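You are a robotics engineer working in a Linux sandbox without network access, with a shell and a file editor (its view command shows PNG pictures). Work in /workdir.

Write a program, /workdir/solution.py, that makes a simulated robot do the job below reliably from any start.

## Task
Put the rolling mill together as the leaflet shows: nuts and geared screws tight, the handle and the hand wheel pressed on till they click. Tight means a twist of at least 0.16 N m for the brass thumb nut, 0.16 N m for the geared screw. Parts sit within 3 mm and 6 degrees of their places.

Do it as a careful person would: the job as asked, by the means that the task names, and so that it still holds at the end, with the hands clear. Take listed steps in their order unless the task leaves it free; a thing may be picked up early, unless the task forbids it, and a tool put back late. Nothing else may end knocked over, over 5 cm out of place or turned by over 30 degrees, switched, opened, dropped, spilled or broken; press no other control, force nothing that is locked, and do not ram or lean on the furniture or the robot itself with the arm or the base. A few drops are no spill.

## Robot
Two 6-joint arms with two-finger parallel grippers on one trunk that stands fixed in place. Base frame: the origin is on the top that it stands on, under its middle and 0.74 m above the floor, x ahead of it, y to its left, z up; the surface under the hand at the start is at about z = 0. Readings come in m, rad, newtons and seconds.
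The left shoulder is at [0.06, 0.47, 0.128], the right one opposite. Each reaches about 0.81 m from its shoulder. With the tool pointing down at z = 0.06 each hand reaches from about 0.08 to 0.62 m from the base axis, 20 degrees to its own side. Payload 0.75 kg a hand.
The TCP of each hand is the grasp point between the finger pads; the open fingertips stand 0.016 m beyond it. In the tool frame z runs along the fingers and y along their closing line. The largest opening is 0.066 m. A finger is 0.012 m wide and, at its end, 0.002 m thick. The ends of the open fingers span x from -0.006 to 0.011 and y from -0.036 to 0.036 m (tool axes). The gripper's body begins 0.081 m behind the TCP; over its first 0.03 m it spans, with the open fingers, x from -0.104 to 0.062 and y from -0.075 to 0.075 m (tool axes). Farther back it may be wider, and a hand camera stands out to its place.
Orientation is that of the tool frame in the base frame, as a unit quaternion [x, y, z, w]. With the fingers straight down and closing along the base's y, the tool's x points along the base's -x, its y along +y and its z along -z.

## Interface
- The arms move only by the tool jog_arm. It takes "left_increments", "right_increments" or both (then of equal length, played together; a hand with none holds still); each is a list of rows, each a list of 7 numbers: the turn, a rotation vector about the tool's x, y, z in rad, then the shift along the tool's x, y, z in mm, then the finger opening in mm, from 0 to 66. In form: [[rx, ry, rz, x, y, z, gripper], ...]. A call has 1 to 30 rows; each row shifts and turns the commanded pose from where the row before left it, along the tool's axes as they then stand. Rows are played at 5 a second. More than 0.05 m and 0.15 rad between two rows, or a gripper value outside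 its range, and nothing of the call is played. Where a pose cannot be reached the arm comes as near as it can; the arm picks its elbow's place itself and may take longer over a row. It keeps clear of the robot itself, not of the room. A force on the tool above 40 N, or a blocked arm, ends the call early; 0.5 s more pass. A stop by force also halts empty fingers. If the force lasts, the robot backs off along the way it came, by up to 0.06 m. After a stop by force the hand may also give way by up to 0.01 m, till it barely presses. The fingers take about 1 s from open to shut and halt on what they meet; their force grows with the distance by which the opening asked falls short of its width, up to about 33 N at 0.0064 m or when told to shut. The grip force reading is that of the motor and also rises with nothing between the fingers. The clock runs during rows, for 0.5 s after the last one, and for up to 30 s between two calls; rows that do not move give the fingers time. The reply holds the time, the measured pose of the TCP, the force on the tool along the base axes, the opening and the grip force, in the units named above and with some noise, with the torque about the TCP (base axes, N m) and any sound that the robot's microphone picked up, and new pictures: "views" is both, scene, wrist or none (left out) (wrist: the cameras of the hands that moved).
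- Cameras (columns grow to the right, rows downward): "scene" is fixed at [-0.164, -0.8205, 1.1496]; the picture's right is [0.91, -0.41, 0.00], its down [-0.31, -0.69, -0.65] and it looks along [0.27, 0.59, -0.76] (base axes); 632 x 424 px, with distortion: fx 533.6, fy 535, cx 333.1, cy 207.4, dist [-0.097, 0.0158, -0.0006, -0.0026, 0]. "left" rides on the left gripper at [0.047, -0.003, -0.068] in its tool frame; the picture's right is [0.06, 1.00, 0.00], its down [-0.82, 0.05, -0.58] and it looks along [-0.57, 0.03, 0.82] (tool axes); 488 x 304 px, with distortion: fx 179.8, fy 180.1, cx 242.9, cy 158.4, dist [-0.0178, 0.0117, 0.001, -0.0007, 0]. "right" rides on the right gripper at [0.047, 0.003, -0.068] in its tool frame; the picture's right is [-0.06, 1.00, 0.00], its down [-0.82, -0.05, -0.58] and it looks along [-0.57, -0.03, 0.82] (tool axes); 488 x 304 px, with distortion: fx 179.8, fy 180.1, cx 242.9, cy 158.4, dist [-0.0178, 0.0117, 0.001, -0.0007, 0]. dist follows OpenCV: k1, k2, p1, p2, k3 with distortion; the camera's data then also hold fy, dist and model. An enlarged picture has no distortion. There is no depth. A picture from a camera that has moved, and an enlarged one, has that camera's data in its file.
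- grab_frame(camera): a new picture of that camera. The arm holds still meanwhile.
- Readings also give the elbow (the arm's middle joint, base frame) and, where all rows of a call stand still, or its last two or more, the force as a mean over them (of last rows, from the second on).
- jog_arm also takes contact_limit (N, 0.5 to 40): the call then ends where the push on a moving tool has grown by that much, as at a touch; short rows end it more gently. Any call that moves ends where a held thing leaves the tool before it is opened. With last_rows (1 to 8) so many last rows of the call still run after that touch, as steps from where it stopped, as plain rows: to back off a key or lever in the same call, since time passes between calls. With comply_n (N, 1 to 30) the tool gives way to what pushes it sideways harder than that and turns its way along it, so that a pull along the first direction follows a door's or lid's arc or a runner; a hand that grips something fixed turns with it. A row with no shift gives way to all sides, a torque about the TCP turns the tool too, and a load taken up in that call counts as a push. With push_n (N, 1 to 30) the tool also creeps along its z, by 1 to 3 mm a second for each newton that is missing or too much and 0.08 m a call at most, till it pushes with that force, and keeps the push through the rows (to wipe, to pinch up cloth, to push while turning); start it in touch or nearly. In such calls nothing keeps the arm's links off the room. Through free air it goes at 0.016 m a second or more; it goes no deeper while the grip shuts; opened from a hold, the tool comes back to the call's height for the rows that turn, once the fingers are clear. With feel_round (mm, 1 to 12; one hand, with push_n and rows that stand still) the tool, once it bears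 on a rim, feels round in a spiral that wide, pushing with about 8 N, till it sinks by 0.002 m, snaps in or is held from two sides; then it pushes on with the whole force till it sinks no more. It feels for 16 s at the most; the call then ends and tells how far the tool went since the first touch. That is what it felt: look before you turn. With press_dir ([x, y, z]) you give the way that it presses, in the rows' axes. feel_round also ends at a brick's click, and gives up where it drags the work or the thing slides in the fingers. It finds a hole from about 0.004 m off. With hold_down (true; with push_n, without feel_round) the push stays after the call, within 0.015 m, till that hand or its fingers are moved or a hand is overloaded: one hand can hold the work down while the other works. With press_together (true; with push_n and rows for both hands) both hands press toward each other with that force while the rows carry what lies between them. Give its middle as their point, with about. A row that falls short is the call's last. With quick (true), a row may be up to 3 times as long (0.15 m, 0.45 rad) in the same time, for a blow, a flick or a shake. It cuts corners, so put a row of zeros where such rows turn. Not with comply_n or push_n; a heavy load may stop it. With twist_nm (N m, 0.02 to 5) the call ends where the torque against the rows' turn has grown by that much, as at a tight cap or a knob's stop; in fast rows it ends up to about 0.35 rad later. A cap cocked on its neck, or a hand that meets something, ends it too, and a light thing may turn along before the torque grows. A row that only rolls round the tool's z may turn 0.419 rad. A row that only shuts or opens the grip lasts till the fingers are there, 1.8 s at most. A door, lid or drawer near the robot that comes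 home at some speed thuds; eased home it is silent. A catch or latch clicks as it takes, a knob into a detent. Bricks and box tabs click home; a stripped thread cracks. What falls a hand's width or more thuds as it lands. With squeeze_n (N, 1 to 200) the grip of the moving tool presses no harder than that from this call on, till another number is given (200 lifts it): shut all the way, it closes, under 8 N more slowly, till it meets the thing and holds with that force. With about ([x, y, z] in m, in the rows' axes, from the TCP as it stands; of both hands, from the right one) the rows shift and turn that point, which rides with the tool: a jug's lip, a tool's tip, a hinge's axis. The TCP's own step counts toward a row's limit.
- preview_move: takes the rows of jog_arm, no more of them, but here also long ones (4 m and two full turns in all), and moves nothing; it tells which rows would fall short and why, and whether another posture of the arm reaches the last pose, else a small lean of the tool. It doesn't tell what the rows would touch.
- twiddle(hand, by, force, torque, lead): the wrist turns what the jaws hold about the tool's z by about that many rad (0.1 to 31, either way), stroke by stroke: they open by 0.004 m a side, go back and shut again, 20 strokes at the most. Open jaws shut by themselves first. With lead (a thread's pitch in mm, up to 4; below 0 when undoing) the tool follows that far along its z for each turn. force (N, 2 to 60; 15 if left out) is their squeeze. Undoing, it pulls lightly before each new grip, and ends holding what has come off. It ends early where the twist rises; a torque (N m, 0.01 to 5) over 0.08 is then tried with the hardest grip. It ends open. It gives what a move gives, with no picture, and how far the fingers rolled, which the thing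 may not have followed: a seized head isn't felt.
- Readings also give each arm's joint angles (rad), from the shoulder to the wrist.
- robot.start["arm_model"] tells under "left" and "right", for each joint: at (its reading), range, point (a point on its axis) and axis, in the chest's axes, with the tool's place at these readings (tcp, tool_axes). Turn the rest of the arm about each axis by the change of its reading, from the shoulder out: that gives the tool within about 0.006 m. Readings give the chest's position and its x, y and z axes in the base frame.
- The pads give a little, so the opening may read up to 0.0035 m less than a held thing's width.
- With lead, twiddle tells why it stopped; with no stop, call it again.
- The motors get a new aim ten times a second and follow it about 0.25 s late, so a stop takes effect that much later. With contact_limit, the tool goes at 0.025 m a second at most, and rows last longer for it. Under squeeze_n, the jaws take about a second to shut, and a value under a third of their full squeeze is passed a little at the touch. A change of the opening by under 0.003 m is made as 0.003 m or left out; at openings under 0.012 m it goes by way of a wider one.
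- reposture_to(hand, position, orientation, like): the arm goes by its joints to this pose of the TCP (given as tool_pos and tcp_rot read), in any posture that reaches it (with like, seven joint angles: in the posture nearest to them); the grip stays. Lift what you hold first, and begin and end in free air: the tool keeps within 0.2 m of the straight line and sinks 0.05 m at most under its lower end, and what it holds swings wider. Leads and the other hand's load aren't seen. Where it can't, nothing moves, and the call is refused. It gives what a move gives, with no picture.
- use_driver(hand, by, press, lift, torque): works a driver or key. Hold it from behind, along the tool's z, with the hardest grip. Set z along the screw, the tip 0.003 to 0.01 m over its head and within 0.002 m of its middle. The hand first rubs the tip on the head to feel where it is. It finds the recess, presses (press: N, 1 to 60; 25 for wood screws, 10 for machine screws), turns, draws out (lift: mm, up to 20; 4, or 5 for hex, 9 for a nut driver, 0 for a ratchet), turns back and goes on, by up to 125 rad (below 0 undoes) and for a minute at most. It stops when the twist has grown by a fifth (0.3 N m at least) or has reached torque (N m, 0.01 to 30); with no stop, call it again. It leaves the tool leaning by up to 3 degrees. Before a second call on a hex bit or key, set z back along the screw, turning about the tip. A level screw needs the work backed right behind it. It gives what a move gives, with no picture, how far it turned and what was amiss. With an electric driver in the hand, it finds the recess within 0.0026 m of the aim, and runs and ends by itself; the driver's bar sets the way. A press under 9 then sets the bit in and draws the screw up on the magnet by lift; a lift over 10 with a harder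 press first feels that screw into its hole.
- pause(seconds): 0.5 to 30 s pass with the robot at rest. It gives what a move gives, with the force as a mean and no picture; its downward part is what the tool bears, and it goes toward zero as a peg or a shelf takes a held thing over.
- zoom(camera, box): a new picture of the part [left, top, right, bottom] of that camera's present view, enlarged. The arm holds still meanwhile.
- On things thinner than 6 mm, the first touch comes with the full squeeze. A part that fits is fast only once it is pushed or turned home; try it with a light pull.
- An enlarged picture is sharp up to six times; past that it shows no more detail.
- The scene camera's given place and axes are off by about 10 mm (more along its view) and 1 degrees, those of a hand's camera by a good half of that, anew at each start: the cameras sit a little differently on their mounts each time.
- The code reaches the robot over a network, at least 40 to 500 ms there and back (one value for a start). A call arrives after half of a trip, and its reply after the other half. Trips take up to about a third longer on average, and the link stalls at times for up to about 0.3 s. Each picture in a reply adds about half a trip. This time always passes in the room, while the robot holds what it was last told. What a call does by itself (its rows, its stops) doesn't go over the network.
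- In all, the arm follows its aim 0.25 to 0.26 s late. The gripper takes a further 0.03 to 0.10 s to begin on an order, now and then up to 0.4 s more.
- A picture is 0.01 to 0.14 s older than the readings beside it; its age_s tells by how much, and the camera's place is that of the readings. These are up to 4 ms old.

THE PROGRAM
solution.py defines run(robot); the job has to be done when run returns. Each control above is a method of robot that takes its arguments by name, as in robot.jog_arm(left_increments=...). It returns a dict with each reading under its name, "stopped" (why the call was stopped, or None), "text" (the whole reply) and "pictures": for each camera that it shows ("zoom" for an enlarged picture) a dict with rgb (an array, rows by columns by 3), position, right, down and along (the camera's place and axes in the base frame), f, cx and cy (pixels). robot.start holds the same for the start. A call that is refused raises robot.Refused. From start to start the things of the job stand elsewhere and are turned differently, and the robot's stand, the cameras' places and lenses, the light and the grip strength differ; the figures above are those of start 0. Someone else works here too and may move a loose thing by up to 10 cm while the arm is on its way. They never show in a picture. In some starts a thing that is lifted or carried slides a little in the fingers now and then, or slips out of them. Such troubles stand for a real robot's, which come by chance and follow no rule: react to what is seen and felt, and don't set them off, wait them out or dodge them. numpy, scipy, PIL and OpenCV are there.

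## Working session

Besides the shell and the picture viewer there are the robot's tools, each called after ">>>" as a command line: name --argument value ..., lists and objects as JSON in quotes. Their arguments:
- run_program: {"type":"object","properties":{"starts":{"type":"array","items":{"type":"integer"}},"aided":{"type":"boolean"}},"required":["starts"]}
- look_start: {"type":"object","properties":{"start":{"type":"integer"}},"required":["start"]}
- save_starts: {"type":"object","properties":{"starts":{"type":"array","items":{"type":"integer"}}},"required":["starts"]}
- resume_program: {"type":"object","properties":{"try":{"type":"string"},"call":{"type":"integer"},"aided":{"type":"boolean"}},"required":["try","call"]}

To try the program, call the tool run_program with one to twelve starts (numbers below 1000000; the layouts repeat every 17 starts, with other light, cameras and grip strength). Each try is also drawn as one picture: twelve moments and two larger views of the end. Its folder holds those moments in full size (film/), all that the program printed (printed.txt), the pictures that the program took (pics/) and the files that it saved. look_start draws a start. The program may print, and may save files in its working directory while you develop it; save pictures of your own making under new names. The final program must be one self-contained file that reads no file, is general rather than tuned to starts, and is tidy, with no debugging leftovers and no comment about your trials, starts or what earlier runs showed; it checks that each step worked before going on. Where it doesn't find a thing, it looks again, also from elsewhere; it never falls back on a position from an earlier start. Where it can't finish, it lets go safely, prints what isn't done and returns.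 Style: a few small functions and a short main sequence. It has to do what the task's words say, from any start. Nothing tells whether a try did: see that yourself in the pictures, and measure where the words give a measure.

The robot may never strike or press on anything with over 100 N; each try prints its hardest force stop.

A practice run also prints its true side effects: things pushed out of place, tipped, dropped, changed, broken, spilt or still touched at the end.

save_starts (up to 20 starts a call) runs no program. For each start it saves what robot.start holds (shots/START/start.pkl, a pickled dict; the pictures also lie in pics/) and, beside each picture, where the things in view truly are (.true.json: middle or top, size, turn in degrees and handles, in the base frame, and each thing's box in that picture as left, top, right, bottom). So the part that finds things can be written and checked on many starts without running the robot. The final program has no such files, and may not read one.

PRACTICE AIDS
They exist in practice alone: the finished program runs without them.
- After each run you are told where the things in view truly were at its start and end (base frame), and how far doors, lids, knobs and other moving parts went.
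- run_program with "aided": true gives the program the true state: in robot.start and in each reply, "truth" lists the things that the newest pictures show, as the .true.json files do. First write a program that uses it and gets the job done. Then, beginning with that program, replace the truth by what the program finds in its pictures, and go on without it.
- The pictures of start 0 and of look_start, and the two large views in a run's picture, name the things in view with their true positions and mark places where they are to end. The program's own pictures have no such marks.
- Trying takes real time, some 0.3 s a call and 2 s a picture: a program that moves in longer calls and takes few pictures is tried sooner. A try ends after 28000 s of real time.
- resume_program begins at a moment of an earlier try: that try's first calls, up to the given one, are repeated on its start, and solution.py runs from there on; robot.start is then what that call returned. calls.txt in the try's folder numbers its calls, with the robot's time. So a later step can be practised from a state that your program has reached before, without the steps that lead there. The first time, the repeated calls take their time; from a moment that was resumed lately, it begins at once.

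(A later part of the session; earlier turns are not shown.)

```bash
cd /workdir/dev; cat parts.py kinds.py arm.py
```

```text
# ---------------------------------------------------------------- the parts, each in the mill's axes with its foot at z = 0

BOARD, NEAREST_WALL = 9.0, 580.0


def keys_shape():
    """What tells one end of the frame from the other: the feed table's socket and the guard's pins."""
    s = Shape(2.0)
    for a in (-1, 1):
        s.box((a * 8.9, a * 12.4), (-54.6, -29.8), (14, 27.7))
        s.box((-8.9, 8.9), (a * 8.9 - 42.2, a * 12.4 - 42.2), (14, 27.7))
    s.drop_seams()
    for a in (-1, 1):
        s.rod(2.6, (14, 26.8), at=(-75, a * 31.2, 0))
    return s


def frame_shape():
    s = Shape(2.0)
    s.box((-94.7, 94.7), (-54.7, 54.7), (6.3, 14))
    for a in (-1, 1):
        s.box((a * 39.6, a * 56.4), (-17.4, 17.4), (14, 33.6))
        s.box((a * 39.6, a * 56.4), (17.4, 34.6), (14, 117.6))
        s.box((a * 39.6, a * 56.4), (-17.4, -34.6), (14, 117.6))
    s.drop_seams()
    for a in (-1, 1):
        s.rod(2.95, (117.6, 145.3), at=(a * 48, a * 26, 0))
        s.rod(2.9, (117.6, 131.5), at=(a * 48, -a * 26, 0))
    return s.add(keys_shape(), np.eye(4))


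def block_shape(height, groove_below, groove_above):
    s = Shape()
    s.box((-14.6, 14.6), (-16.4, 16.4), (7.6 * groove_below, height - 7.6 * groove_above), edges=False)
    for a in (-1, 1):
        s.box((-14.6, 14.6), (a * 7.6, a * 16.4), (0, height), edges=False)
        half = [(-14.6, 22), (-9.65, 22), (-9.65, 16.4), (9.65, 16.4), (9.65, 22), (14.6, 22)]
        for z, groove, arc in ((0, groove_below, (0, 180)), (height, groove_above, (180, 360))):
            s.path(*[(x, a * y, z) for x, y in [(-14.6, 7.6 * groove), *half, (14.6, 7.6 * groove)]])
            if groove:
                s.path((-14.6, a * 7.6, z), (14.6, a * 7.6, z))
                s.ring(np.array([a * 14.6, 0, z]), 7.6, 0, arc)
        for x, y in half:
            s.path((x, a * y, 0), (x, a * y, height))
        for b in (-1, 1):
            s.box((b * 9.65, b * 14.6), (a * 7.6, a * 22), (0, height), edges=False)
    return s


def guard_shape():
    s = Shape(2.0)
    s.box((-9.5, -7), (-22, 22), (0, 97))
    s.box((-7, 9.5), (-19.5, 19.5), (94.5, 97))
    for a in (-1, 1):
        s.box((-7, 9.5), (a * 19.5, a * 22), (0, 97))
        s.box((-9.5, 9.5), (a * 22, a * 40), (0, 2))
    s.drop_seams()
    for a in (-1, 1):
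        s.ring(np.array([0, a * 31.2, 2]), 3.8)
    return s


def table_shape():
    s = Shape()
    s.box((-8, 8), (-8, 8), (0, 55))
    s.box((-26.8, 26.8), (-22, 22), (55, 59))
    for a in (-1, 1):
        s.box((a * 24, a * 26.8), (-22, 22), (59, 66))
    s.drop_seams()
    return s


def bridge_shape():
    s = Shape(2.0)
    s.box((-62, 62), (-37, 37), (0, 9.7))
    s.rod(8.05, (9.7, 31.7))
    s.rod(5, (31.7, 40.6))
    for a in (-1, 1):
        for y, radius in ((-26, 3.45), (0, 5.3), (26, 3.45)):
            s.ring(np.array([a * 48, y, 9.7]), radius)
    return s


def round_shape(*rods, hole=0.0, cog=None, pitch=1.0):
    """Rods (radius, from, to) along z, with a hole through them; cog is (teeth, root, tip, from, to)."""
    s = Shape(pitch)
    for radius, *span in rods:
        s.rod(radius, span)
    if cog:
        s.teeth, root, tip, *span = cog
        s.rod(root, span, edges=False)
        t = (np.arange(s.teeth)[:, None] + [-0.38, -0.13, 0.13, 0.38]).ravel() * 2 * np.pi / s.teeth
        r = np.tile([root, tip, tip, root], s.teeth)
        for level in span:
            corners = np.c_[r * np.cos(t), r * np.sin(t), np.full(len(t), level)]
            s.path(*corners, corners[0])
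    for level in (s.points[:, 2].min(), s.points[:, 2].max()) if hole else ():
        s.ring(Z * level, hole)
    return s


def roller_shape(*ends):
    return round_shape((16.6, -76.7, -65.6), (7, -65.6, -32), (16, -32, 32), *ends, pitch=1.5)


def handle_shape():
    s = round_shape((8.5, 0, 25.5))
    s.ring(np.zeros(3), 4.2)
    for a in (-1, 1):
        s.rod(5.9, (a * 6, a * 35.8), 0, at=(0, 0, 19))
    return s


def board_shape(*boxes):
    s = Shape(3.0)
    s.box((-135, 135), (-135, 135), (0, BOARD))
    for x, y, top in boxes:
        s.box(x, y, (BOARD, top))
    return s


def leaflet_shape():
    s, up = Shape(4.0), np.array([0.497, 0, 0.868])
    s.hull([up * h + [x, y, 2] for h in (0, 320) for x in (0, 5) for y in (-212, 212)])
    s.box((5, 170), (-212, 212), (0, 4), edges=False)
    for line in ([(-212, 320), (-212, 0), (212, 0), (212, 320), (-212, 320)], [(-207, 95), (207, 95)],
                 *[[(y, 8), (y, 92)] for y in (-67, 69, 135.5)]):
        s.path(*[up * h + [0, y, 2] for y, h in line])
    return s


def robot_shape():
    """The trunk and the feet of both arms."""
    s = Shape(6.0)
    s.rod(56, (0, 45))
    s.rod(32, (45, 260))
    for y in (-470, 470):
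        s.rod(105, (0, 20), at=(60, y, 0))
        s.rod(63, (20, 80), at=(60, y, 0))
        s.rod(42, (80, 170), at=(60, y, 0))
    return s


def wall_shape():
    s = Shape(60.0)
    s.box((-200, 900), (0, 60), (0, 800))
    return s


def unseen_shape():
    """The space that may be taken before the table has been looked over."""
    s = Shape(25.0)
    s.box((100, 700), (-620, 620), (0, 110))
    s.box((190, 420), (-150, 200), (0, 150))
    s.box((500, 700), (-300, 330), (0, 280))
    return s


@functools.lru_cache(None)
def finger_shape(opening, edges=True):
    """Both fingers in the tool's axes, with the edges that the hand's camera sees against the background."""
    s = Shape(1.0)
    for a in (-1, 1):
        def corner(h, near, outer):
            y = opening / 2 + (1.64 + 0.451 * min(h, 50) if outer else 0.1 * h - 0.08)
            return np.array([9.0 + 0.2 * h if near else -0.93 - 0.356 * h, a * y, 16 - h])
        s.hull([corner(h, near, outer) for h in (0, 50, 66) for near in (0, 1) for outer in (0, 1)])
        if edges:
            s.path(corner(34, 0, 0), corner(0, 0, 0), corner(0, 1, 0))
            s.path(corner(0, 1, 1), corner(30, 1, 1))
    return s


@functools.lru_cache(None)
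def jaw_shape(opening):
    """What the hand hides from its camera: the fingers and their knuckles."""
    s = Shape().add(finger_shape(opening, edges=False), np.eye(4))
    for a in (-1, 1):
        s.box((-25, 22), (a * (opening / 2 + 4), a * (opening / 2 + 45)), (-81, -42), edges=False)
    return s


@functools.lru_cache(None)
def hand_shape(opening):
    """The whole hand in the tool's axes, for keeping it clear of things."""
    s = Shape(3.0)
    s.solids = list(finger_shape(opening, edges=False).solids)
    for a in (-1, 1):
        s.box((-25, 25), (a * (opening / 2 + 6), a * (opening / 2 + 25)), (-81, -50))
        for x, y in itertools.product(((-1, -0.356), (9, 0.2)), ((0, 0.1), (1.7, 0.451))):
            s.path(*[(x[0] + x[1] * h, a * (opening / 2 + y[0] + y[1] * min(h, 50)), 16 - h) for h in (-1.5, 50, 66)])
    s.pitch = 7.0
    s.box((-25, 25), (-75, 75), (-111, -72))
    s.box((-104, -25), (-22, 22), (-140, -92))
    s.box((35, 62), (-13, 13), (-111, -55))
    s.box((-32, 32), (-38, 38), (-230, -111))
    return s


# ---------------------------------------------------------------- the kinds of things

class Kind:
    """`turn` is the turn about z, in degrees, that leaves it looking the same (0: any), `downs` are the directions
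    in which it may rest on a top, the usual one first, and `rough` is its look from afar."""

    def __init__(self, name, shape, colour, turn, downs=(-Z,), count=1, look=None, flips=False):
        self.name, self.shape, self.colour, self.turn, self.count = name, shape, colour, turn, count
        self.look, self.rough, self.flips = look or shape, shape, flips
        self.phases = np.arange(-1, 2) * 120 / look.teeth if look else (0,)
        self.rests = [self.grounded(down) for down in downs]

    def grounded(self, down):
        """The pose in which the thing stands on z = 0 with this direction down and its middle over the origin."""
        T = pose(turn=Rotation.align_vectors([-Z], [down])[0].as_matrix())
        return shift(*-apply(T, self.shape.ball[0])[:2], -apply(T, self.shape.points)[:, 2].min()) @ T

    def leanings(self):
        """Rests about 15 degrees apart, in all directions that look different."""
        return [self.grounded(spin(Z, turn)[:3, :3] @ spin(Y, tilt)[:3, :3] @ -Z) for tilt in range(0, 91 if self.flips else 181, 15)
                for turn in np.linspace(0, self.turn, max(1, round(self.turn / 17 * np.sin(np.radians(tilt)))), endpoint=False)]

    def headings(self, rest, step):
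        """The turns about the vertical that look different in this rest."""
        upright, level = abs(rest[2, 2]) > 0.999, abs(rest[2, 2]) < 0.01
        return np.arange(0, (self.turn or step) if upright else 180 if level and self.flips else 360, step)


class Thing:
    def __init__(self, kind, where):
        self.kind, self.pose, self.seat, self.grip = kind, where, None, None
        self.share, self.evidence, self.sure = 0.0, -np.inf, False

    @property
    def middle(self):
        return apply(self.pose, self.kind.shape.ball[0])


FRAME = Kind('frame', frame_shape(), 'blue', 360)
ROBOT = Kind('robot', robot_shape(), 'black', 360)
WALL = Kind('wall', wall_shape(), None, 360)
UNSEEN = Kind('unseen', unseen_shape(), None, 360)
LEAFLET = Kind('leaflet', leaflet_shape(), None, 360)
SHORT = Kind('short bearing', block_shape(22, False, True), 'brass', 180, (-Z, X, Y, Z), 2)
TALL = Kind('tall bearing', block_shape(35, True, True), 'brass', 180, (-Z, X, Y), 2, flips=True)
BLACK = Kind('pressure block', block_shape(18, True, False), 'black', 180, (-Z, X, Y, Z), 2)
PLAIN = Kind('plain roller', roller_shape((7, 32, 70), (4.9, 70, 88.5)), 'steel', 0, (X,))
GROOVED = Kind('grooved roller', roller_shape((7, 32, 64)), 'steel', 0, (X,))
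TABLE = Kind('feed table', table_shape(), 'steel', 180, (-Z, (0, 0.97, -0.25), (0.95, 0, -0.32), Z))
GUARD = Kind('gear guard', guard_shape(), 'brass', 360, (-Z, X, -X))
BRIDGE = Kind('bridge', bridge_shape(), 'red', 180)
WASHER = Kind('washer', round_shape((8.8, 0, 2), hole=3.9), 'steel', 0, count=2, flips=True)
NUT = Kind('thumb nut', round_shape((8, 0, 3), (10.8, 3, 14), hole=3.1), 'brass', 0, (-Z, X, Z), 2)
SCREW = Kind('geared screw', round_shape((4.9, 0, 20), (7.9, 20, 40.5), (23.4, 40.5, 52)), 'black', 0, (-Z, (0.91, 0, -0.42), Z), 2,
             round_shape((4.9, 0.8, 20), (7.9, 20, 40.8), cog=(24, 22.2, 24.5, 40.8, 51.8)))
GEAR = Kind('brass gear', round_shape((23.4, 0, 12), (8.9, 12, 20), (4, 20, 30)), 'brass', 0, (-Z, (0.7, 0, 0.72)),
            look=round_shape((8.85, 11.8, 20), (3.95, 20, 29), cog=(24, 22.2, 24.5, 0.8, 11.8)))
HANDLE = Kind('handle', handle_shape(), 'black', 180, (Y, -Z, Z))
WHEEL = Kind('hand wheel', round_shape((9.5, 0, 10.3), (28, 10.3, 21.6), hole=5.3), 'black', 0, (X, Z, (0.48, 0, -0.88)),
             look=round_shape((9.5, 0, 10.3), hole=5.3, cog=(18, 27.3, 28.7, 10.3, 21.6)))
PARTS = (SHORT, PLAIN, TALL, GROOVED, BLACK, TABLE, GUARD, BRIDGE, WASHER, NUT, SCREW, GEAR, HANDLE, WHEEL)


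def twins(kind):
    """The kinds that look like this one from afar."""
    return (SHORT, TALL) if kind in (SHORT, TALL) else (kind,)


ROLLER_BOARD = Kind('roller board', board_shape(*[((x + a * 7, x + a * 14.2), (y - 5.7, y + 5.7), 32) for x in (39, 101)
                                                  for y in (-48, 48) for a in (-1, 1)]), None, 360)
PARTS_BOARD = Kind('parts board', board_shape(
    ((-124.8, -49.8), (11.6, 19), 16.8), ((-88.5, -81.5), (-38.2, -31.2), 17), ((-14, 14), (-15, 110.4), 30.6),
    ((76, 101), (-100.7, -75.5), 23), ((-111.5, -61.3), (-107.7, -102.3), 16.5), ((-111.5, -61.3), (-90, -84.6), 16.5)), None, 360)

# where the boards' holders may carry a part
HOLDERS = [(ROLLER_BOARD, PLAIN, shift(39, 0, 32) @ spin(X, 90)), (ROLLER_BOARD, GROOVED, shift(101, 0, 32) @ spin(X, 90)),
           (PARTS_BOARD, WASHER, shift(-108.4, 15.3, 16.8)), (PARTS_BOARD, WASHER, shift(-66.2, 15.3, 16.8)),
           (PARTS_BOARD, SCREW, shift(0, 7.2, 11.5)), (PARTS_BOARD, SCREW, shift(0, 88.4, 11.5)),
           (PARTS_BOARD, HANDLE, shift(-85, -34.7, 9)), *[(PARTS_BOARD, TABLE, shift(88.5, -88, 9) @ spin(Z, turn)) for turn in (0, 90)],
           (PARTS_BOARD, WHEEL, shift(-86.4, -80.2, 37.3) @ spin(X, 90))]
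for board in (ROLLER_BOARD, PARTS_BOARD):
    board.look = board.rough = Shape().add(board.shape, np.eye(4))
    for holder, part, place in HOLDERS:
        if holder is board and part in (PLAIN, GROOVED, WASHER, WHEEL):
            board.rough.add(part.rough, place)


# ---------------------------------------------------------------- moving an arm

MOUNTS = {1: nudge(np.r_[47, -3, -68, np.radians([-28.05, -26.41, 83.61])]),
          -1: nudge(np.r_[47, 3, -68, np.radians([-26.82, -28.51, 90.24])])}
DOWN = pose(turn=np.diag([-1.0, 1.0, -1.0]))
STRETCH, OPEN = 597.0, 66.0
HAND_CORNERS = np.array([[x, y, z, 1] for x, z, reach in ((-104, -92, 22), (62, -55, 13), (-25, -81, 75), (25, -81, 75), (0, -260, 45))
                         for y in (-reach, reach)], float)


class Mishap(Exception):
    """Something did not go as planned."""


class Slip(Mishap):
    """A part has left the fingers."""


class Arm:
    """One arm. `q` are the joint readings, `errors` its joint offsets and the step that its camera is off by, `slack` how
    far the command leads the joints, `hold` the width of what is held and `rear` the room behind the shoulder."""

    def __init__(self, robot, name):
        self.robot, self.name, self.side = robot, name, 1 if name == 'left' else -1
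        self.errors, self.slack, self.opening, self.parked = np.zeros(12), np.zeros(6), OPEN, False
        self.held, self.hold, self.rear, self.bumps, self.clicked = None, 0.0, 200.0, 0, False
        self.note(robot.start)

    def note(self, reply):
        """Take in the readings of a reply; the tool's pose is read more finely than the joints are."""
        get = lambda key: np.array(reply[f'{self.name}_{key}'], float)
        q = get('joint angles')[[0, 1, 3, 4, 5, 6]]
        read = pose(1000 * get('tool_pos'), Rotation.from_quat(get('tcp_rot')).as_matrix())
        weight = np.array([12, 12, 12, 1500, 1500, 1500.0])
        J = weight[:, None] * jacobian(q, self.side)
        self.q = q + np.linalg.solve(J.T @ J + 1000 ** 2 * np.eye(6), J.T @ (weight * step_of(inv(forward(q, self.side)[0]) @ read)))
        self.force, self.width, self.reply = get('ft_force'), 1000 * float(get('grip_width')), reply
        self.twist = -get('wrist_torque') @ read[:3, 2]
        self.clicked |= any(sound in str(reply.get('heard')) for sound in ('snap', 'click'))
        return reply

    @property
    def tool(self):
        return forward(self.q + self.errors[:6], self.side)[0]

    @property
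    def mount(self):
        return MOUNTS[self.side] @ nudge(self.errors[6:])

    @property
    def camera(self):
        return self.tool @ self.mount

    def joints(self, T):
        return backward(T, self.side)[0] - self.errors[:6]

    def reaches(self, T):
        """Whether the arm can take these poses, clear of its limits and without leaning far out backwards."""
        q, far = backward(T, self.side)
        q = q - self.errors[:6]
        behind = -300 * np.sin(q[..., 1])
        return ((q > LOW) & (q < HIGH)).all(-1) & (far < STRETCH) & (q[..., 4] > 0.25) & (np.abs(q[..., 0]) < 2.0) & \
            (np.abs(q[..., 3]) < 2.0) & (behind * np.sin(q[..., 0]) < self.rear) & (behind < 200)

    def effort(self, T):
        """A cost of these poses: for leaning, for stretching and for twisting the wrist."""
        q, far = backward(T, self.side)
        cost = (np.arccos(np.clip(-T[..., 2, 2], -1, 1)) / 0.6) ** 2 + (np.maximum(far - 570, 0) / 25) ** 2 + (q[..., 5] / 2.6) ** 4
        return np.where(self.reaches(T), cost + 0.3 * q[..., 3] ** 2, np.inf)

    def eased(self, T):
        """The pose, leaned about the tool point in the arm's own plane as little as it takes to reach it."""
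        across = np.cross(Z, unit((T[:3, 3] - shoulder(self.side)) * [1, 1, 0]))
        leans = np.array(sorted(np.arange(-60, 61, 3), key=abs))
        poses = np.tile(T, (len(leans), 1, 1))
        poses[:, :3, :3] = Rotation.from_rotvec(np.outer(np.radians(leans), across)).as_matrix() @ T[:3, :3]
        return poses[self.reaches(poses).argmax()]

    def softness(self, q):
        """How far each joint sags at q, and how far its friction lets it rest from its command."""
        T, elbow = forward(q, self.side)
        wrist = T[:3, 3] - HAND * T[:3, 2] - shoulder(self.side)
        wrist, elbow = np.array([wrist, elbow - shoulder(self.side)]) @ unit(wrist * [1, 1, 0]) / 1000
        return np.array([[0, 34 * wrist + 22 * elbow, 30 * (wrist - elbow), 0, 0, 0], [2.3, 1 + 27 * wrist, 7, 2.2, 3, 3]]) / 1000

    def aim(self, q):
        """The command under which the soft joints rest at q."""
        return forward(q + self.slack - self.softness(q)[0], self.side)[0]

    def rows(self, path):
        rows, last, aim = [], self.q, self.aim(self.q)
        for q in path:
            band = self.softness(q)[1]
            self.slack = np.clip(self.slack + 10 * (q - last), -band, band)
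            step = step_of(inv(aim) @ self.aim(q))
            parts = int(max(np.linalg.norm(step[:3]) / 48, np.linalg.norm(step[3:]) / 0.145)) + 1
            for k in range(parts):
                back = nudge(step * k / parts)[:3, :3].T
                rows.append([*step[3:] / parts, *back @ step[:3] / parts])
            last, aim = q, self.aim(q)
        return rows

    def jog(self, rows, **options):
        """Play rows of turns and shifts; whether one of the options stopped them."""
        rows = [[float(v) for v in row] + [float(np.clip(self.opening, 0, OPEN))] for row in rows]
        for first in range(0, len(rows), 30):
            stopped = self.note(self.robot.jog_arm(**{self.name + '_increments': rows[first:first + 30]}, **options))['stopped']
            if stopped or {'push_n', 'comply_n'} & set(options):
                self.slack = np.zeros(6)
            if self.held and self.width < self.hold - 4:
                raise Slip(f'the {self.held.kind.name} slipped out of the fingers')
            if stopped and not {'contact_limit', 'push_n', 'twist_nm', 'comply_n'} & set(options):
                self.bumps += 1
                raise Mishap(f'the {self.name} arm was stopped: {stopped}')
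            if stopped:
                return True
        return False

    def follow(self, path, touching=False, **options):
        """Go through these joint angles. Where the arm rests short of them in free air, its sag was misjudged."""
        stopped = self.jog(self.rows(path) + [np.zeros(6)], **options)
        if not stopped:
            band = np.inf if touching else self.softness(self.q)[1]
            self.slack = np.clip(self.slack + path[-1] - self.q, -band, band)
        return stopped

    def line(self, goal, pace=25.0, start=None):
        """Joint angles, row by row, along a straight line that begins and ends gently."""
        start = self.tool if start is None else start
        turn = Rotation.from_matrix(start[:3, :3].T @ goal[:3, :3]).as_rotvec()
        n = int(max(np.linalg.norm(goal[:3, 3] - start[:3, 3]) / pace, np.linalg.norm(turn) / 0.1) * 1.4) + 2
        return self.joints(np.array([pose(start[:3, 3] + s * (goal[:3, 3] - start[:3, 3]), start[:3, :3] @ cv2.Rodrigues(s * turn)[0])
                                     for s in gently(n)]))

    def go(self, goal, within=2.0, tries=2, pace=25.0, **options):
        """Move in a straight line, and again while the arm rests too far off; whether it was stopped."""
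        for _ in range(tries):
            stopped = self.follow(self.line(goal, pace), **options)
            if stopped or self.off(goal) < within:
                break
        return stopped

    def off(self, goal):
        step = step_of(inv(goal) @ self.tool)
        return np.linalg.norm(step * [1, 1, 0.5, 40, 40, 40])

    def sweep(self, start, goal, pace=40.0):
        """Joint angles, row by row, with all joints turning evenly."""
        a, b = self.joints(start), self.joints(goal)
        n = int(max(np.abs((b - a)[:3]).max() * 450 / pace, np.abs(b - a).max() / 0.2, angle_between(start, goal) / 7.5) * 1.2) + 3
        return a + np.outer(gently(n), b - a)

    def play(self, rows, **options):
        """Play rows as they are, keeping track of how far the command leads the joints; whether they were stopped."""
        command = functools.reduce(lambda T, row: T @ nudge(np.roll(row, 3)), rows, self.aim(self.q))
        stopped = self.jog(rows, **options)
        if not stopped:
            self.slack = backward(command, self.side)[0] + self.softness(self.q)[0] - self.q
        return stopped

    def grip(self, opening, rest=1, **options):
        self.opening = opening
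        self.play([np.zeros(6)] * rest, **options)

    def roll(self, turn, pace, **options):
        """Turn the hand about its own axis, by at most `pace` rad a row; whether it was stopped."""
        n = int(abs(turn) / pace) + 1
        return self.play([[0, 0, turn / n, 0, 0, 0]] * n, **options)

    def push(self, force, way, rows=2, **options):
        """Press along a direction of the base frame."""
        self.jog([np.zeros(6)] * rows, push_n=force, press_dir=[float(v) for v in way @ self.tool[:3, :3]], **options)

    def relax(self):
        """Give way to whatever pushes the hand, so that it does not spring when it comes free."""
        self.jog([np.zeros(6)] * 4, comply_n=4)

    def zoom(self, box):
        """An enlarged picture of at least the box (left, top, right, bottom) in the camera's pixels."""
        half = np.clip(max(box[2] - box[0], (box[3] - box[1]) * 488 / 304) / 2, 41, 243) * np.array([1, 304 / 488])
        middle = np.clip([(box[0] + box[2]) / 2, (box[1] + box[3]) / 2], half, [488, 304] - half)
        reply = self.robot.zoom(camera=self.name, box=[int(round(v)) for v in (*middle - half, *middle + half)])
        return View(reply['pictures']['zoom'], self)

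    def zoom_on(self, points, margin=8):
        """An enlarged picture that holds these points, given in the camera's axes."""
        pixels = np.clip([243, 158] + 180 * points[:, :2] / np.maximum(points[:, 2:], 20), 0, [488, 304])
        return self.zoom([*pixels.min(0) - margin, *pixels.max(0) + margin])

    def fingers(self):
        """The fingers as a thing that may hide others from the camera."""
        return jaw_shape(self.width), inv(self.mount)


def gently(n):
    """n shares of a way, the last being 1, with small steps at both ends."""
    steps = np.minimum(np.minimum(np.arange(n) + 0.7, np.arange(n)[::-1] + 0.4), 2.5)
    return np.cumsum(steps) / steps.sum()


def angle_between(A, B):
    return np.degrees(np.linalg.norm(step_of(inv(A) @ B)[3:]))
```

```bash
cd /workdir/dev; cat plan.py steps.py
```

```text
# ---------------------------------------------------------------- taking and putting

def identify(cell, arm, thing):
    """Make sure from close by what a part is and how it lies; whether it is as it was believed to be."""
    view, old = cell.picture(arm, [thing], 22), Thing(thing.kind, thing.pose)
    kinds = [kind for kind in twins(thing.kind) if sum(other.kind is kind and other.seat is not None for other in cell.things) < kind.count]
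    found = recognise(view, kinds, thing, cell.near(thing.middle, thing), cell.boards)
    say('  identify', thing.kind.name, found and (found.kind.name, round(found.share, 2), found.middle - thing.middle, round(angle(found.pose[:3, 2], Z))))
    if not found or found.share < 0.45:
        raise Mishap(f'the {thing.kind.name} is not there')
    thing.kind, thing.sure = found.kind, True
    thing.pose = unspun(found.kind, nearest(found.pose @ symmetries(found.kind), old.pose), old.pose)
    return thing.kind is old.kind and angle_between(thing.pose, old.pose) < 6 and np.linalg.norm(thing.middle - old.middle) < 8


def reach_for(cell, carry):
    """Bring the open fingers round the part, looking at it on the way; whether it lies as the plan took it to."""
    arm, thing, hold = carry.arm, carry.source.thing, carry.grasp.tool
    arm.opening, thing.pose = carry.take[2], carry.take[1] @ inv(hold)
    cell.travel(arm, arm.eased(thing.pose @ hold @ shift(z=-65)))
    if not (thing.sure or identify(cell, arm, thing)):
        return False
    arm.go(arm.eased(thing.pose @ hold @ shift(z=-25)), within=3)
    if not cell.see_part(arm, thing, [thing.pose]):
        raise Mishap(f'the {thing.kind.name} is not where it was')
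    arm.go(thing.pose @ hold, within=1.3, tries=3, pace=10)
    say('  at part', round(thing.share, 2), dif(thing.pose @ hold, arm.tool), arm.force)
    if arm.off(thing.pose @ hold) > 4:
        raise Mishap(f'the hand does not get to the {thing.kind.name}')
    if carry.grasp.grazes:
        arm.push(2, -Z, 5)
        say('  grazed', dif(thing.pose @ hold, arm.tool), arm.force)
    return True


def lift(cell, carry):
    """Shut the fingers on the part and lift it."""
    arm, thing, grip = carry.arm, carry.source.thing, inv(carry.arm.tool) @ carry.source.thing.pose
    arm.grip(0.0, rest=2, squeeze_n=200)
    say('  gripped', round(arm.width, 2), 'of', carry.grasp.width, 'force', arm.reply[arm.name + '_finger_force'])
    if abs(arm.width - carry.grasp.width + 0.5) > 3:
        raise Mishap(f'the fingers missed the {thing.kind.name}')
    thing.grip, thing.sure = shift(y=-apply(grip @ carry.grasp.tool, (2.5, 0, 13))[1]) @ grip, False
    arm.held, arm.hold = thing, arm.width
    if arm.go(pose(carry.source.way * max(40, carry.source.heights[-1])) @ arm.tool, tries=1, pace=15, contact_limit=25):
        let_go(arm, carry.take[2])
        raise Mishap(f'the {thing.kind.name} is stuck')
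    before = thing.grip
    seen = cell.see_load(arm)
    say('  in hand', seen, round(thing.share, 2), round(arm.width, 2), dif(before, thing.grip))


def let_go(arm, opening):
    thing, arm.held = arm.held, None
    thing.pose, thing.grip = arm.tool @ thing.grip, None
    arm.grip(opening, rest=2)


def withdraw(cell, arm, way, far):
    """Draw the open hand back from what it has let go, along its own axis or along `way`, whichever is freer."""
    ways = (-arm.tool[:3, 2], way)
    rooms = [sum(cell.room(pose(each * h) @ arm.tool, arm.opening, most=2) for h in (6, 12, 20, 30)) for each in ways]
    arm.go(arm.eased(pose(ways[int(rooms[1] > rooms[0] + 1)] * far) @ arm.tool), tries=1, pace=15)


def set_down(cell, arm, where, opening):
    """Stand the held part on the table in this pose."""
    thing = arm.held
    cell.travel(arm, arm.eased(shift(z=45) @ where @ inv(thing.grip)))
    cell.see_load(arm)
    arm.go(shift(z=8) @ where @ inv(thing.grip), pace=15)
    for _ in range(2):
        if (arm.tool @ thing.grip)[2, 3] > where[2, 3] + 1.5:
            arm.go(shift(z=-3) @ where @ inv(thing.grip), tries=1, pace=4, touching=True, contact_limit=20)
    say('  set down', dif(where, arm.tool @ thing.grip), arm.force)
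    let_go(arm, opening)
    thing.pose = where
    withdraw(cell, arm, Z, 55)


def lay_aside(cell, arm):
    """Lay the held part on a free spot, whichever way up it is held."""
    thing, turns = arm.held, np.array([spin(Z, turn) for turn in range(0, 360, 30)])
    tools = []
    for spot, T in itertools.product(free_spots(cell, thing), turns @ pose(turn=arm.tool[:3, :3])):
        low = min(apply(T @ thing.grip, thing.kind.shape.skin)[:, 2].min(), apply(T, hand_shape(round(arm.width)).skin)[:, 2].min() - 3)
        tools.append(shift(*spot, -low) @ T)
    tools.sort(key=lambda T: float(arm.effort(T)))
    tool = next((T for T in tools if cell.room(shift(z=10) @ T, min(arm.width + 16, OPEN)) > 8), tools[0])
    set_down(cell, arm, tool @ thing.grip, arm.width + 16)


class Fitting:
    """A held part on its way into its seat."""

    def __init__(self, cell, carry, step):
        self.cell, self.arm, self.thing, self.step = cell, carry.arm, carry.arm.held, step
        self.seat = step.seat @ inv(carry.target.pose) @ carry.put[1] @ inv(carry.grasp.tool)

    @property
    def way(self):
        return self.cell.frame.pose[:3, :3] @ self.step.way

    @property
    def offset(self):
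        """From the seat to the part, in the frame's axes."""
        return (inv(self.cell.frame.pose) @ self.arm.tool @ self.thing.grip)[:3, 3] - self.seat[:3, 3]

    @property
    def height(self):
        return self.offset @ self.step.way

    @property
    def aside(self):
        return np.linalg.norm(np.cross(self.offset, self.step.way))

    def aim(self, height, outward=0.0):
        return self.step.at(self.cell, shift(x=outward) @ self.seat, height) @ inv(self.thing.grip)

    def approach(self):
        over = 160 - apply(self.seat, self.thing.kind.shape.skin)[:, 2].min() if self.step.way is Z else 0
        self.cell.travel(self.arm, self.arm.eased(self.aim(max(over, self.step.entry + 25))))
        if over > self.step.entry + 40:
            self.look()

    def look(self):
        f0, g0 = self.cell.frame.pose, self.thing.grip
        ok = self.cell.see_mill(self.arm), self.cell.see_load(self.arm)
        say('  look', ok, 'mill', round(self.cell.frame.share, 2), dif(f0, self.cell.frame.pose), 'load', round(self.thing.share, 2), dif(g0, self.thing.grip), self.offset)
        if not ok[1]:
            raise Mishap(f'the {self.thing.kind.name} has shifted in the fingers')

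    def line_up(self):
        """Hold the part just before its first narrow place, as exactly as the camera and the joints allow."""
        self.arm.go(self.aim(self.step.entry + 12), within=3, pace=15)
        self.look()
        for _ in range(4):
            self.arm.go(self.aim(min(self.height - 2, self.step.entry + 3) if self.aside < 2.5 else self.height), tries=1, pace=3, touching=self.height < self.step.entry + 1)
            say('  near', self.offset, angle_between(self.aim(0), self.arm.tool).round(2))
            if self.aside < 1.8 and self.height < self.step.entry + 5.5:
                break

    def sink(self, height, enough, pace, outward=0.0):
        """Move in to this height; whether the part got as far as `enough`. If it seems not to, it may have slid in the fingers."""
        for _ in range(2):
            before = self.height
            if before > enough:
                self.arm.go(self.aim(height, outward), tries=1, pace=pace, touching=True, contact_limit=16)
                say('  sink', self.offset, 'to', height, self.arm.force)
            if self.height > before - 6:
                break
        if self.height > enough:
            g0 = self.thing.grip
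            seen = self.cell.see_load(self.arm)
            say('  short', seen, round(self.thing.share, 2), dif(g0, self.thing.grip), self.offset)
        return self.height <= enough

    def feel(self, enough):
        """Feel round for the way in; whether the part got as far as `enough`."""
        self.arm.push(6, -self.way, feel_round=3)
        say('  felt', self.offset, self.arm.force)
        self.arm.relax()
        say('  relaxed', self.offset, self.arm.force)
        return self.height <= enough

    def enter(self, release):
        """Move in till the part may be let go; whether it got there."""
        entered, deep, outward = self.step.entry - 3.5, release + 2.5, self.step.outward
        if not (self.sink(max(self.step.entry - 7, release - 1.5), entered, 3) or self.feel(entered)):
            return False
        for side in (1, -1, 1.6) if outward else (0,):
            if side not in (0, 1):
                self.arm.go(self.aim(self.height + 6, side * outward), tries=1, pace=3, touching=True)
            if self.sink(release - 1.5, deep, 7, side * outward):
                return True
        return self.feel(deep)

    def draw_out(self):
        """Go back to before the first narrow place; whether the part came along."""
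        self.arm.go(pose(self.way * (self.step.entry + 9 - self.height)) @ self.arm.tool, tries=2, pace=6, contact_limit=14)
        say('  drawn out', self.offset, self.arm.force)
        return self.height > self.step.entry


def insert(cell, carry, step):
    """Bring the held part into its seat and let it go there; gives the seat, turned as the part is."""
    fitting, arm = Fitting(cell, carry, step), carry.arm
    for each in cell.arms:
        each.clicked = False
    try:
        fitting.approach()
        for _ in range(4):
            fitting.line_up()
            if fitting.enter(carry.put[3]) or not fitting.draw_out():
                break
        else:
            raise Mishap(f'the {step.kind.name} does not go in')
    except Slip as slip:
        say('SLIP', slip, fitting.offset)
        if fitting.aside > 15:
            raise
    let_go(arm, carry.put[2])
    withdraw(cell, arm, fitting.way, 35)
    return fitting.seat


def inspect(cell, arm, step, thing, seat, rest):
    """Look whether a part stands in its seat at the height `rest`, and again from elsewhere if it seems not to.
    It is left with the pose in which it was seen."""
    heights, found = [rest] + [h for h in {*np.arange(5, 21, 5.0), step.entry} if rest + 3 < h <= step.entry], None
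    for look in range(3):
        thing.pose = step.at(cell, seat, rest)
        cell.view_from_best(arm, thing, elsewhere=look > 0)
        cell.see_mill(arm)
        aimed, way = Thing(thing.kind, step.at(cell, seat, rest)), cell.frame.pose[:3, :3] @ step.way
        if cell.see_part(arm, thing, [step.at(cell, seat, h) for h in heights], 0.7 + 1.8 * np.abs(way)):
            offset = thing.middle - aimed.middle
            say('  inspect', round(thing.share, 2), cell.frame.pose[:3, :3].T @ offset, angle_between(aimed.pose, thing.pose).round(1))
            if offset @ way < 2.8 and np.linalg.norm(np.cross(offset, way)) < 2.8 and angle_between(aimed.pose, thing.pose) < 5.5:
                return True
            if found is not None:
                return False
            found = thing.pose
    if found is None:
        raise Mishap(f'the {step.kind.name} is not in the mill')
    thing.pose = found
    return False


# ---------------------------------------------------------------- screwing and pressing home

THREADS = {NUT: (1.25, 21.6, 3.5, 15), SCREW: (1.5, 49, 41, 8)}  # lead, width of the head, height of the fingertips, light squeeze
STROKE, FREE_RUN = 5.2, 34.0  # rad: one turn of the wrist, and how far a thread surely runs before it seats
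TIGHT, ENOUGH = 0.25, 0.19  # N m: the twist aimed at, and the least that will do if the fingers slip


def press_home(cell, arm, way):
    """Press harder and harder till it clicks."""
    for force in (12, 16, 20, 24, 28, 30):
        if not cell.clicked:
            arm.push(force, way, 8)
            say('  pressed', force, arm.tool[:3, 3], arm.force, arm.clicked)


def come_over(cell, step, thing, tip, opening, roll):
    """Bring a hand upright over a part in the mill, with its last joint at `roll`, and look at the part from there.
    Gives the arm and the pose in which the fingertips are at the part's height `tip`."""
    upright = shift(*thing.pose[:3, 3] + Z * (tip + 16)) @ DOWN
    arm = min(cell.arms, key=lambda each: backward(upright, each.side)[1])
    upright = upright @ spin(Z, np.degrees(arm.side * arm.joints(upright)[5] + roll))
    arm.opening, hold = opening, inv(pose(thing.pose[:3, 3])) @ upright
    cell.travel(arm, arm.eased(shift(z=40) @ upright))
    arm.go(arm.eased(shift(z=22) @ upright), within=3)
    before = thing.pose
    seen = cell.see_part(arm, thing, [thing.pose], (3, 3, 1))
    say('  over', arm.name, seen, round(thing.share, 2), dif(before, thing.pose))
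    return arm, pose(thing.pose[:3, 3]) @ hold


def run_down(arm, squeeze, fast):
    """One stroke with a light grip, of which so many rad go fast; whether the twist rose."""
    arm.grip(0.0, squeeze_n=squeeze)
    return any(arm.roll(turn, pace, twist_nm=0.1) for turn, pace in ((fast, 0.41), (STROKE - fast, 0.1)) if turn > 0.05)


def pull_tight(arm):
    """Turn on in small steps with the hardest grip; the highest twist felt beyond the wrist's own friction."""
    arm.roll(0.06, 0.1)
    friction, peak, log = max(arm.twist, 0.0), 0.0, []
    arm.grip(0.0, rest=2, squeeze_n=200)
    for k in range(16):
        if peak < TIGHT and (k < 10 or peak > 0.1):
            arm.roll(0.025 if arm.twist > friction + 0.07 else 0.04, 0.1)
            peak = max(peak, arm.twist - friction); log.append(round(float(arm.twist), 2))
    say('  pulled', round(friction, 2), log, round(arm.width, 1))
    return peak


def tighten(cell, step, thing):
    """Run a nut or a screw down its thread and pull it tight; the arm that did it, and whether it is tight."""
    lead, width, tip, squeeze = THREADS[step.kind]
    arm, start = come_over(cell, step, thing, tip, width + 12, -STROKE / 2)
    turned, peaks, seated = 0.0, [0.0], False
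    for _ in range(18):
        goal = shift(z=-min(lead * turned / 2 / np.pi, step.rest)) @ start
        if not turned or arm.off(goal) > 2:
            arm.go(goal, within=1.2, tries=3, pace=6)
        before, d0 = arm.q[5], dif(goal, arm.tool)
        if seated:
            peaks.append(pull_tight(arm))
            seated = peaks[-1] > 0.1
        else:
            seated = run_down(arm, squeeze, np.clip(FREE_RUN - turned, 0, STROKE)) or turned > FREE_RUN
        turn = abs(arm.q[5] - before)
        say('  stroke', d0[:3], round(turned + turn, 1), seated, 'w', round(arm.width, 1), 'twist', round(arm.twist, 2), arm.tool[:3, 3] - goal[:3, 3])
        arm.grip(width + 12, squeeze_n=200)
        if max(peaks) > (TIGHT if len(peaks) < 4 else ENOUGH) or len(peaks) > 6:
            break
        arm.roll(-turn, 0.41)
        if not seated:
            arm.play([[0, 0, 0, 0, 0, lead * turn / 2 / np.pi]])
        turned += turn
    arm.go(arm.eased(shift(z=30) @ arm.tool), tries=1)
    return arm, max(peaks) > ENOUGH


def press_handle(cell, step, thing):
    """Press the handle home with the tips of the shut fingers; the arm that did it, and whether it clicked."""
    arm, touch = come_over(cell, step, thing, 25.5, 40, 0)
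    arm.grip(0.0, squeeze_n=200)
    arm.go(touch @ shift(-4, 0, -3), pace=6, tries=3, within=1.5, touching=True)
    press_home(cell, arm, -Z)
    arm.go(arm.eased(shift(z=30) @ arm.tool), tries=1)
    arm.opening = 40
    return arm, cell.clicked


def press_wheel(cell, step, thing):
    """Press the wheel home with a fingertip on each side of its hole; the arm that did it, and whether it clicked."""
    face, way = cell.frame.pose @ shift(*step.seat[:3, 3] + X * (step.rest + 21.6)), cell.frame.pose[:3, 0]
    options = [(arm, face @ spin(Y, lean) @ DOWN @ spin(Z, roll) @ shift(-edge, 0, -16))
               for arm in cell.arms for lean in (55, 45, 35) for roll, edge in ((0, 9), (180, -1))]
    arm, touch = min(options, key=lambda each: each[0].effort(each[1]) / 10 + each[1][2, 2] * -3 - cell.room(pose(way * 12) @ each[1], 20, most=10))
    arm.opening = 20
    cell.travel(arm, arm.eased(pose(way * 25 + Z * 25) @ touch))
    seen, before = cell.see_mill(arm), face
    touch = cell.frame.pose @ shift(*step.seat[:3, 3] + X * (step.rest + 21.6)) @ inv(face) @ touch
    arm.go(pose(way * 12) @ touch, pace=10)
    arm.go(pose(way * 2) @ touch, pace=4, tries=3, within=1.5, touching=True)
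    say('  at wheel', seen, touch[:3, 2], touch[:3, 0], dif(touch, arm.tool), arm.force)
    press_home(cell, arm, -way)
    arm.go(pose(way * 25) @ arm.tool)
    return arm, cell.clicked


def fasten(cell, step, thing, seat):
    """Screw or press a part home from where it rests; whether it is fast and in its place."""
    for _ in range(3):
        try:
            arm, fast = {HANDLE: press_handle, WHEEL: press_wheel}.get(step.kind, tighten)(cell, step, thing)
            if inspect(cell, arm, step, thing, seat, 0) and fast:
                return True
        except Mishap as mishap:
            say('MISHAP', mishap)
            for arm in cell.arms:
                get_clear(arm)
    return False


# ---------------------------------------------------------------- the job

def get_clear(arm):
    """Open an empty hand and raise it."""
    if not arm.parked:
        arm.grip(max(arm.opening, arm.width + 12), squeeze_n=200)
        arm.go(arm.eased(shift(z=np.clip(260 - arm.tool[2, 3], 0, 60)) @ arm.tool), tries=1)


def recover(cell, arm, thing):
    """After a mishap with a part: get the hand free and forget where the part was. Gives the point to look near."""
    with contextlib.suppress(Mishap):
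        if arm.held and arm.width > arm.hold - 4:
            lay_aside(cell, arm)
    with contextlib.suppress(Mishap):
        if arm.held:
            thing.pose, thing.grip, arm.held = arm.tool @ thing.grip, None, None
        get_clear(arm)
    cell.things.remove(thing)
    cell.doubted.append(thing)
    return thing.middle


def choose(cell, step):
    """The loose part to use for a step, or None. A bearing not yet seen from close by may be of either height."""
    things = [thing for thing in cell.loose() if thing.kind is step.kind or thing.kind in twins(step.kind) and not thing.sure]
    thing = min(things, default=None, key=lambda each: (each.kind is not step.kind, not each.sure,
                                                        np.linalg.norm(each.middle - apply(cell.frame.pose, step.seat[:3, 3]))))
    if thing:
        thing.kind = step.kind
    return thing


def bring(cell, step, carry, target):
    """Carry a part to its seat or to a stop on the way; gives the seat if it got there."""
    if not reach_for(cell, carry):
        return None
    lift(cell, carry)
    if carry.target is target:
        return insert(cell, carry, step)
    return set_down(cell, carry.arm, carry.put[1] @ inv(carry.grasp.tool), carry.put[2])


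def install(cell, step):
    """Carry out a step of the leaflet; whether it is done."""
    lost = stuck = None
    for _ in range(12):
        if not stuck and (lost is not None or not choose(cell, step)):
            search(cell, step.kind, lost)
        thing, lost = stuck or choose(cell, step), None
        if not thing or sum(arm.bumps for arm in cell.arms) > 6:
            say('none known'); return False
        source, target = step.place(cell, thing, thing.pose) if stuck else Place(cell, thing, thing.pose), step.place(cell, thing)
        carry, stuck = plan(source, target), None
        if not carry:
            say('no plan', thing.kind.name, thing.middle.round(), round(angle(thing.pose[:3, 2], Z)))
            cell.things.remove(thing)
            cell.doubted.append(thing)
            lost = thing.middle
            continue
        say('PLAN', thing.kind.name, thing.middle.round(), carry.arm.name, round(carry.cost, 1), 'w', carry.grasp.width, 'tilt', round(angle(carry.take[1][:3, 2], -Z)), round(angle(carry.put[1][:3, 2], -Z)), 'drop', round(carry.put[3], 1), 'direct' if carry.target is target else carry.target.pose[:3, 3])
        try:
            seat = bring(cell, step, carry, target)
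            if seat is None:
                continue
            if not inspect(cell, carry.arm, step, thing, seat, step.rest):
                stuck, thing.sure = thing, True
                continue
        except Mishap as mishap:
            say('MISHAP', mishap, carry.arm.tool[:3, 3].round())
            carry.grasp.discourage()
            lost = recover(cell, carry.arm, thing)
            continue
        done = not step.rest or fasten(cell, step, thing, seat)
        thing.seat = seat
        cell.place_mill(cell.frame.pose)
        cell.rebuild_mill()
        return done
    return False


# ---------------------------------------------------------------- the leaflet

class Step:
    """A part and its seat in the frame's axes. It comes in along `way`, meets its first narrow place `entry` mm before
    the seat, may be let go between the two heights of `drop`, and stays at the height `rest` till it is screwed or pressed home.
    A block slides down its slot pressed `outward`, so as to pass the end of the roller."""

    def __init__(self, kind, seat, entry, drop=(0, 0), rest=0.0, way=Z, outward=0.0):
        self.kind, self.seat, self.entry, self.drop, self.rest, self.way, self.outward = kind, seat, entry, drop, rest, way, outward

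    def place(self, cell, thing, where=None):
        """The seat as a place; or else the pose on the way there at which the part got stuck."""
        frame = cell.frame.pose
        way, heights = frame[:3, :3] @ self.way, (0, self.entry + 8)
        if where is None:
            return Place(cell, thing, frame @ self.seat, way, heights, self.drop, 30 if self.kind is NUT else 180)
        return Place(cell, thing, where, way, heights)

    def at(self, cell, seat, height):
        return cell.frame.pose @ pose(self.way * height) @ seat


ENDS, LYING = (-1, 1), spin(Y, 90)
STEPS = [*[Step(SHORT, shift(48 * a, 0, 34), 84, (14, 23)) for a in ENDS],
         Step(PLAIN, shift(z=56.5) @ LYING, 17),
         *[Step(TALL, shift(48 * a, 0, 56), 62, (0, 6), outward=2.5 * a) for a in ENDS],
         Step(GROOVED, shift(z=90.3) @ LYING, 17),
         *[Step(BLACK, shift(48 * a, 0, 91), 27, (5, 8), outward=2.5 * a) for a in ENDS],
         Step(TABLE, shift(0, -42.2, 14), 14),
         Step(GUARD, shift(-75, 0, 14), 13),
         Step(BRIDGE, shift(z=118), 28),
         *[Step(WASHER, shift(48 * a, 26 * a, 128), 18, (3, 9)) for a in ENDS],
         *[Step(NUT, shift(48 * a, 26 * a, 130), 16, (7.5, 7.5), 7.4) for a in ENDS],
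         *[Step(SCREW, shift(48 * a, 0, 110), 18, (9.5, 9.5), 9.3) for a in ENDS],
         Step(GEAR, shift(z=150), 10),
         Step(HANDLE, shift(z=170), 10, (4.5, 5.5), 1.2),
         Step(WHEEL, shift(69, 0, 56.5) @ LYING, 19.5, (3.5, 3.5), 2.6, way=X)]
```

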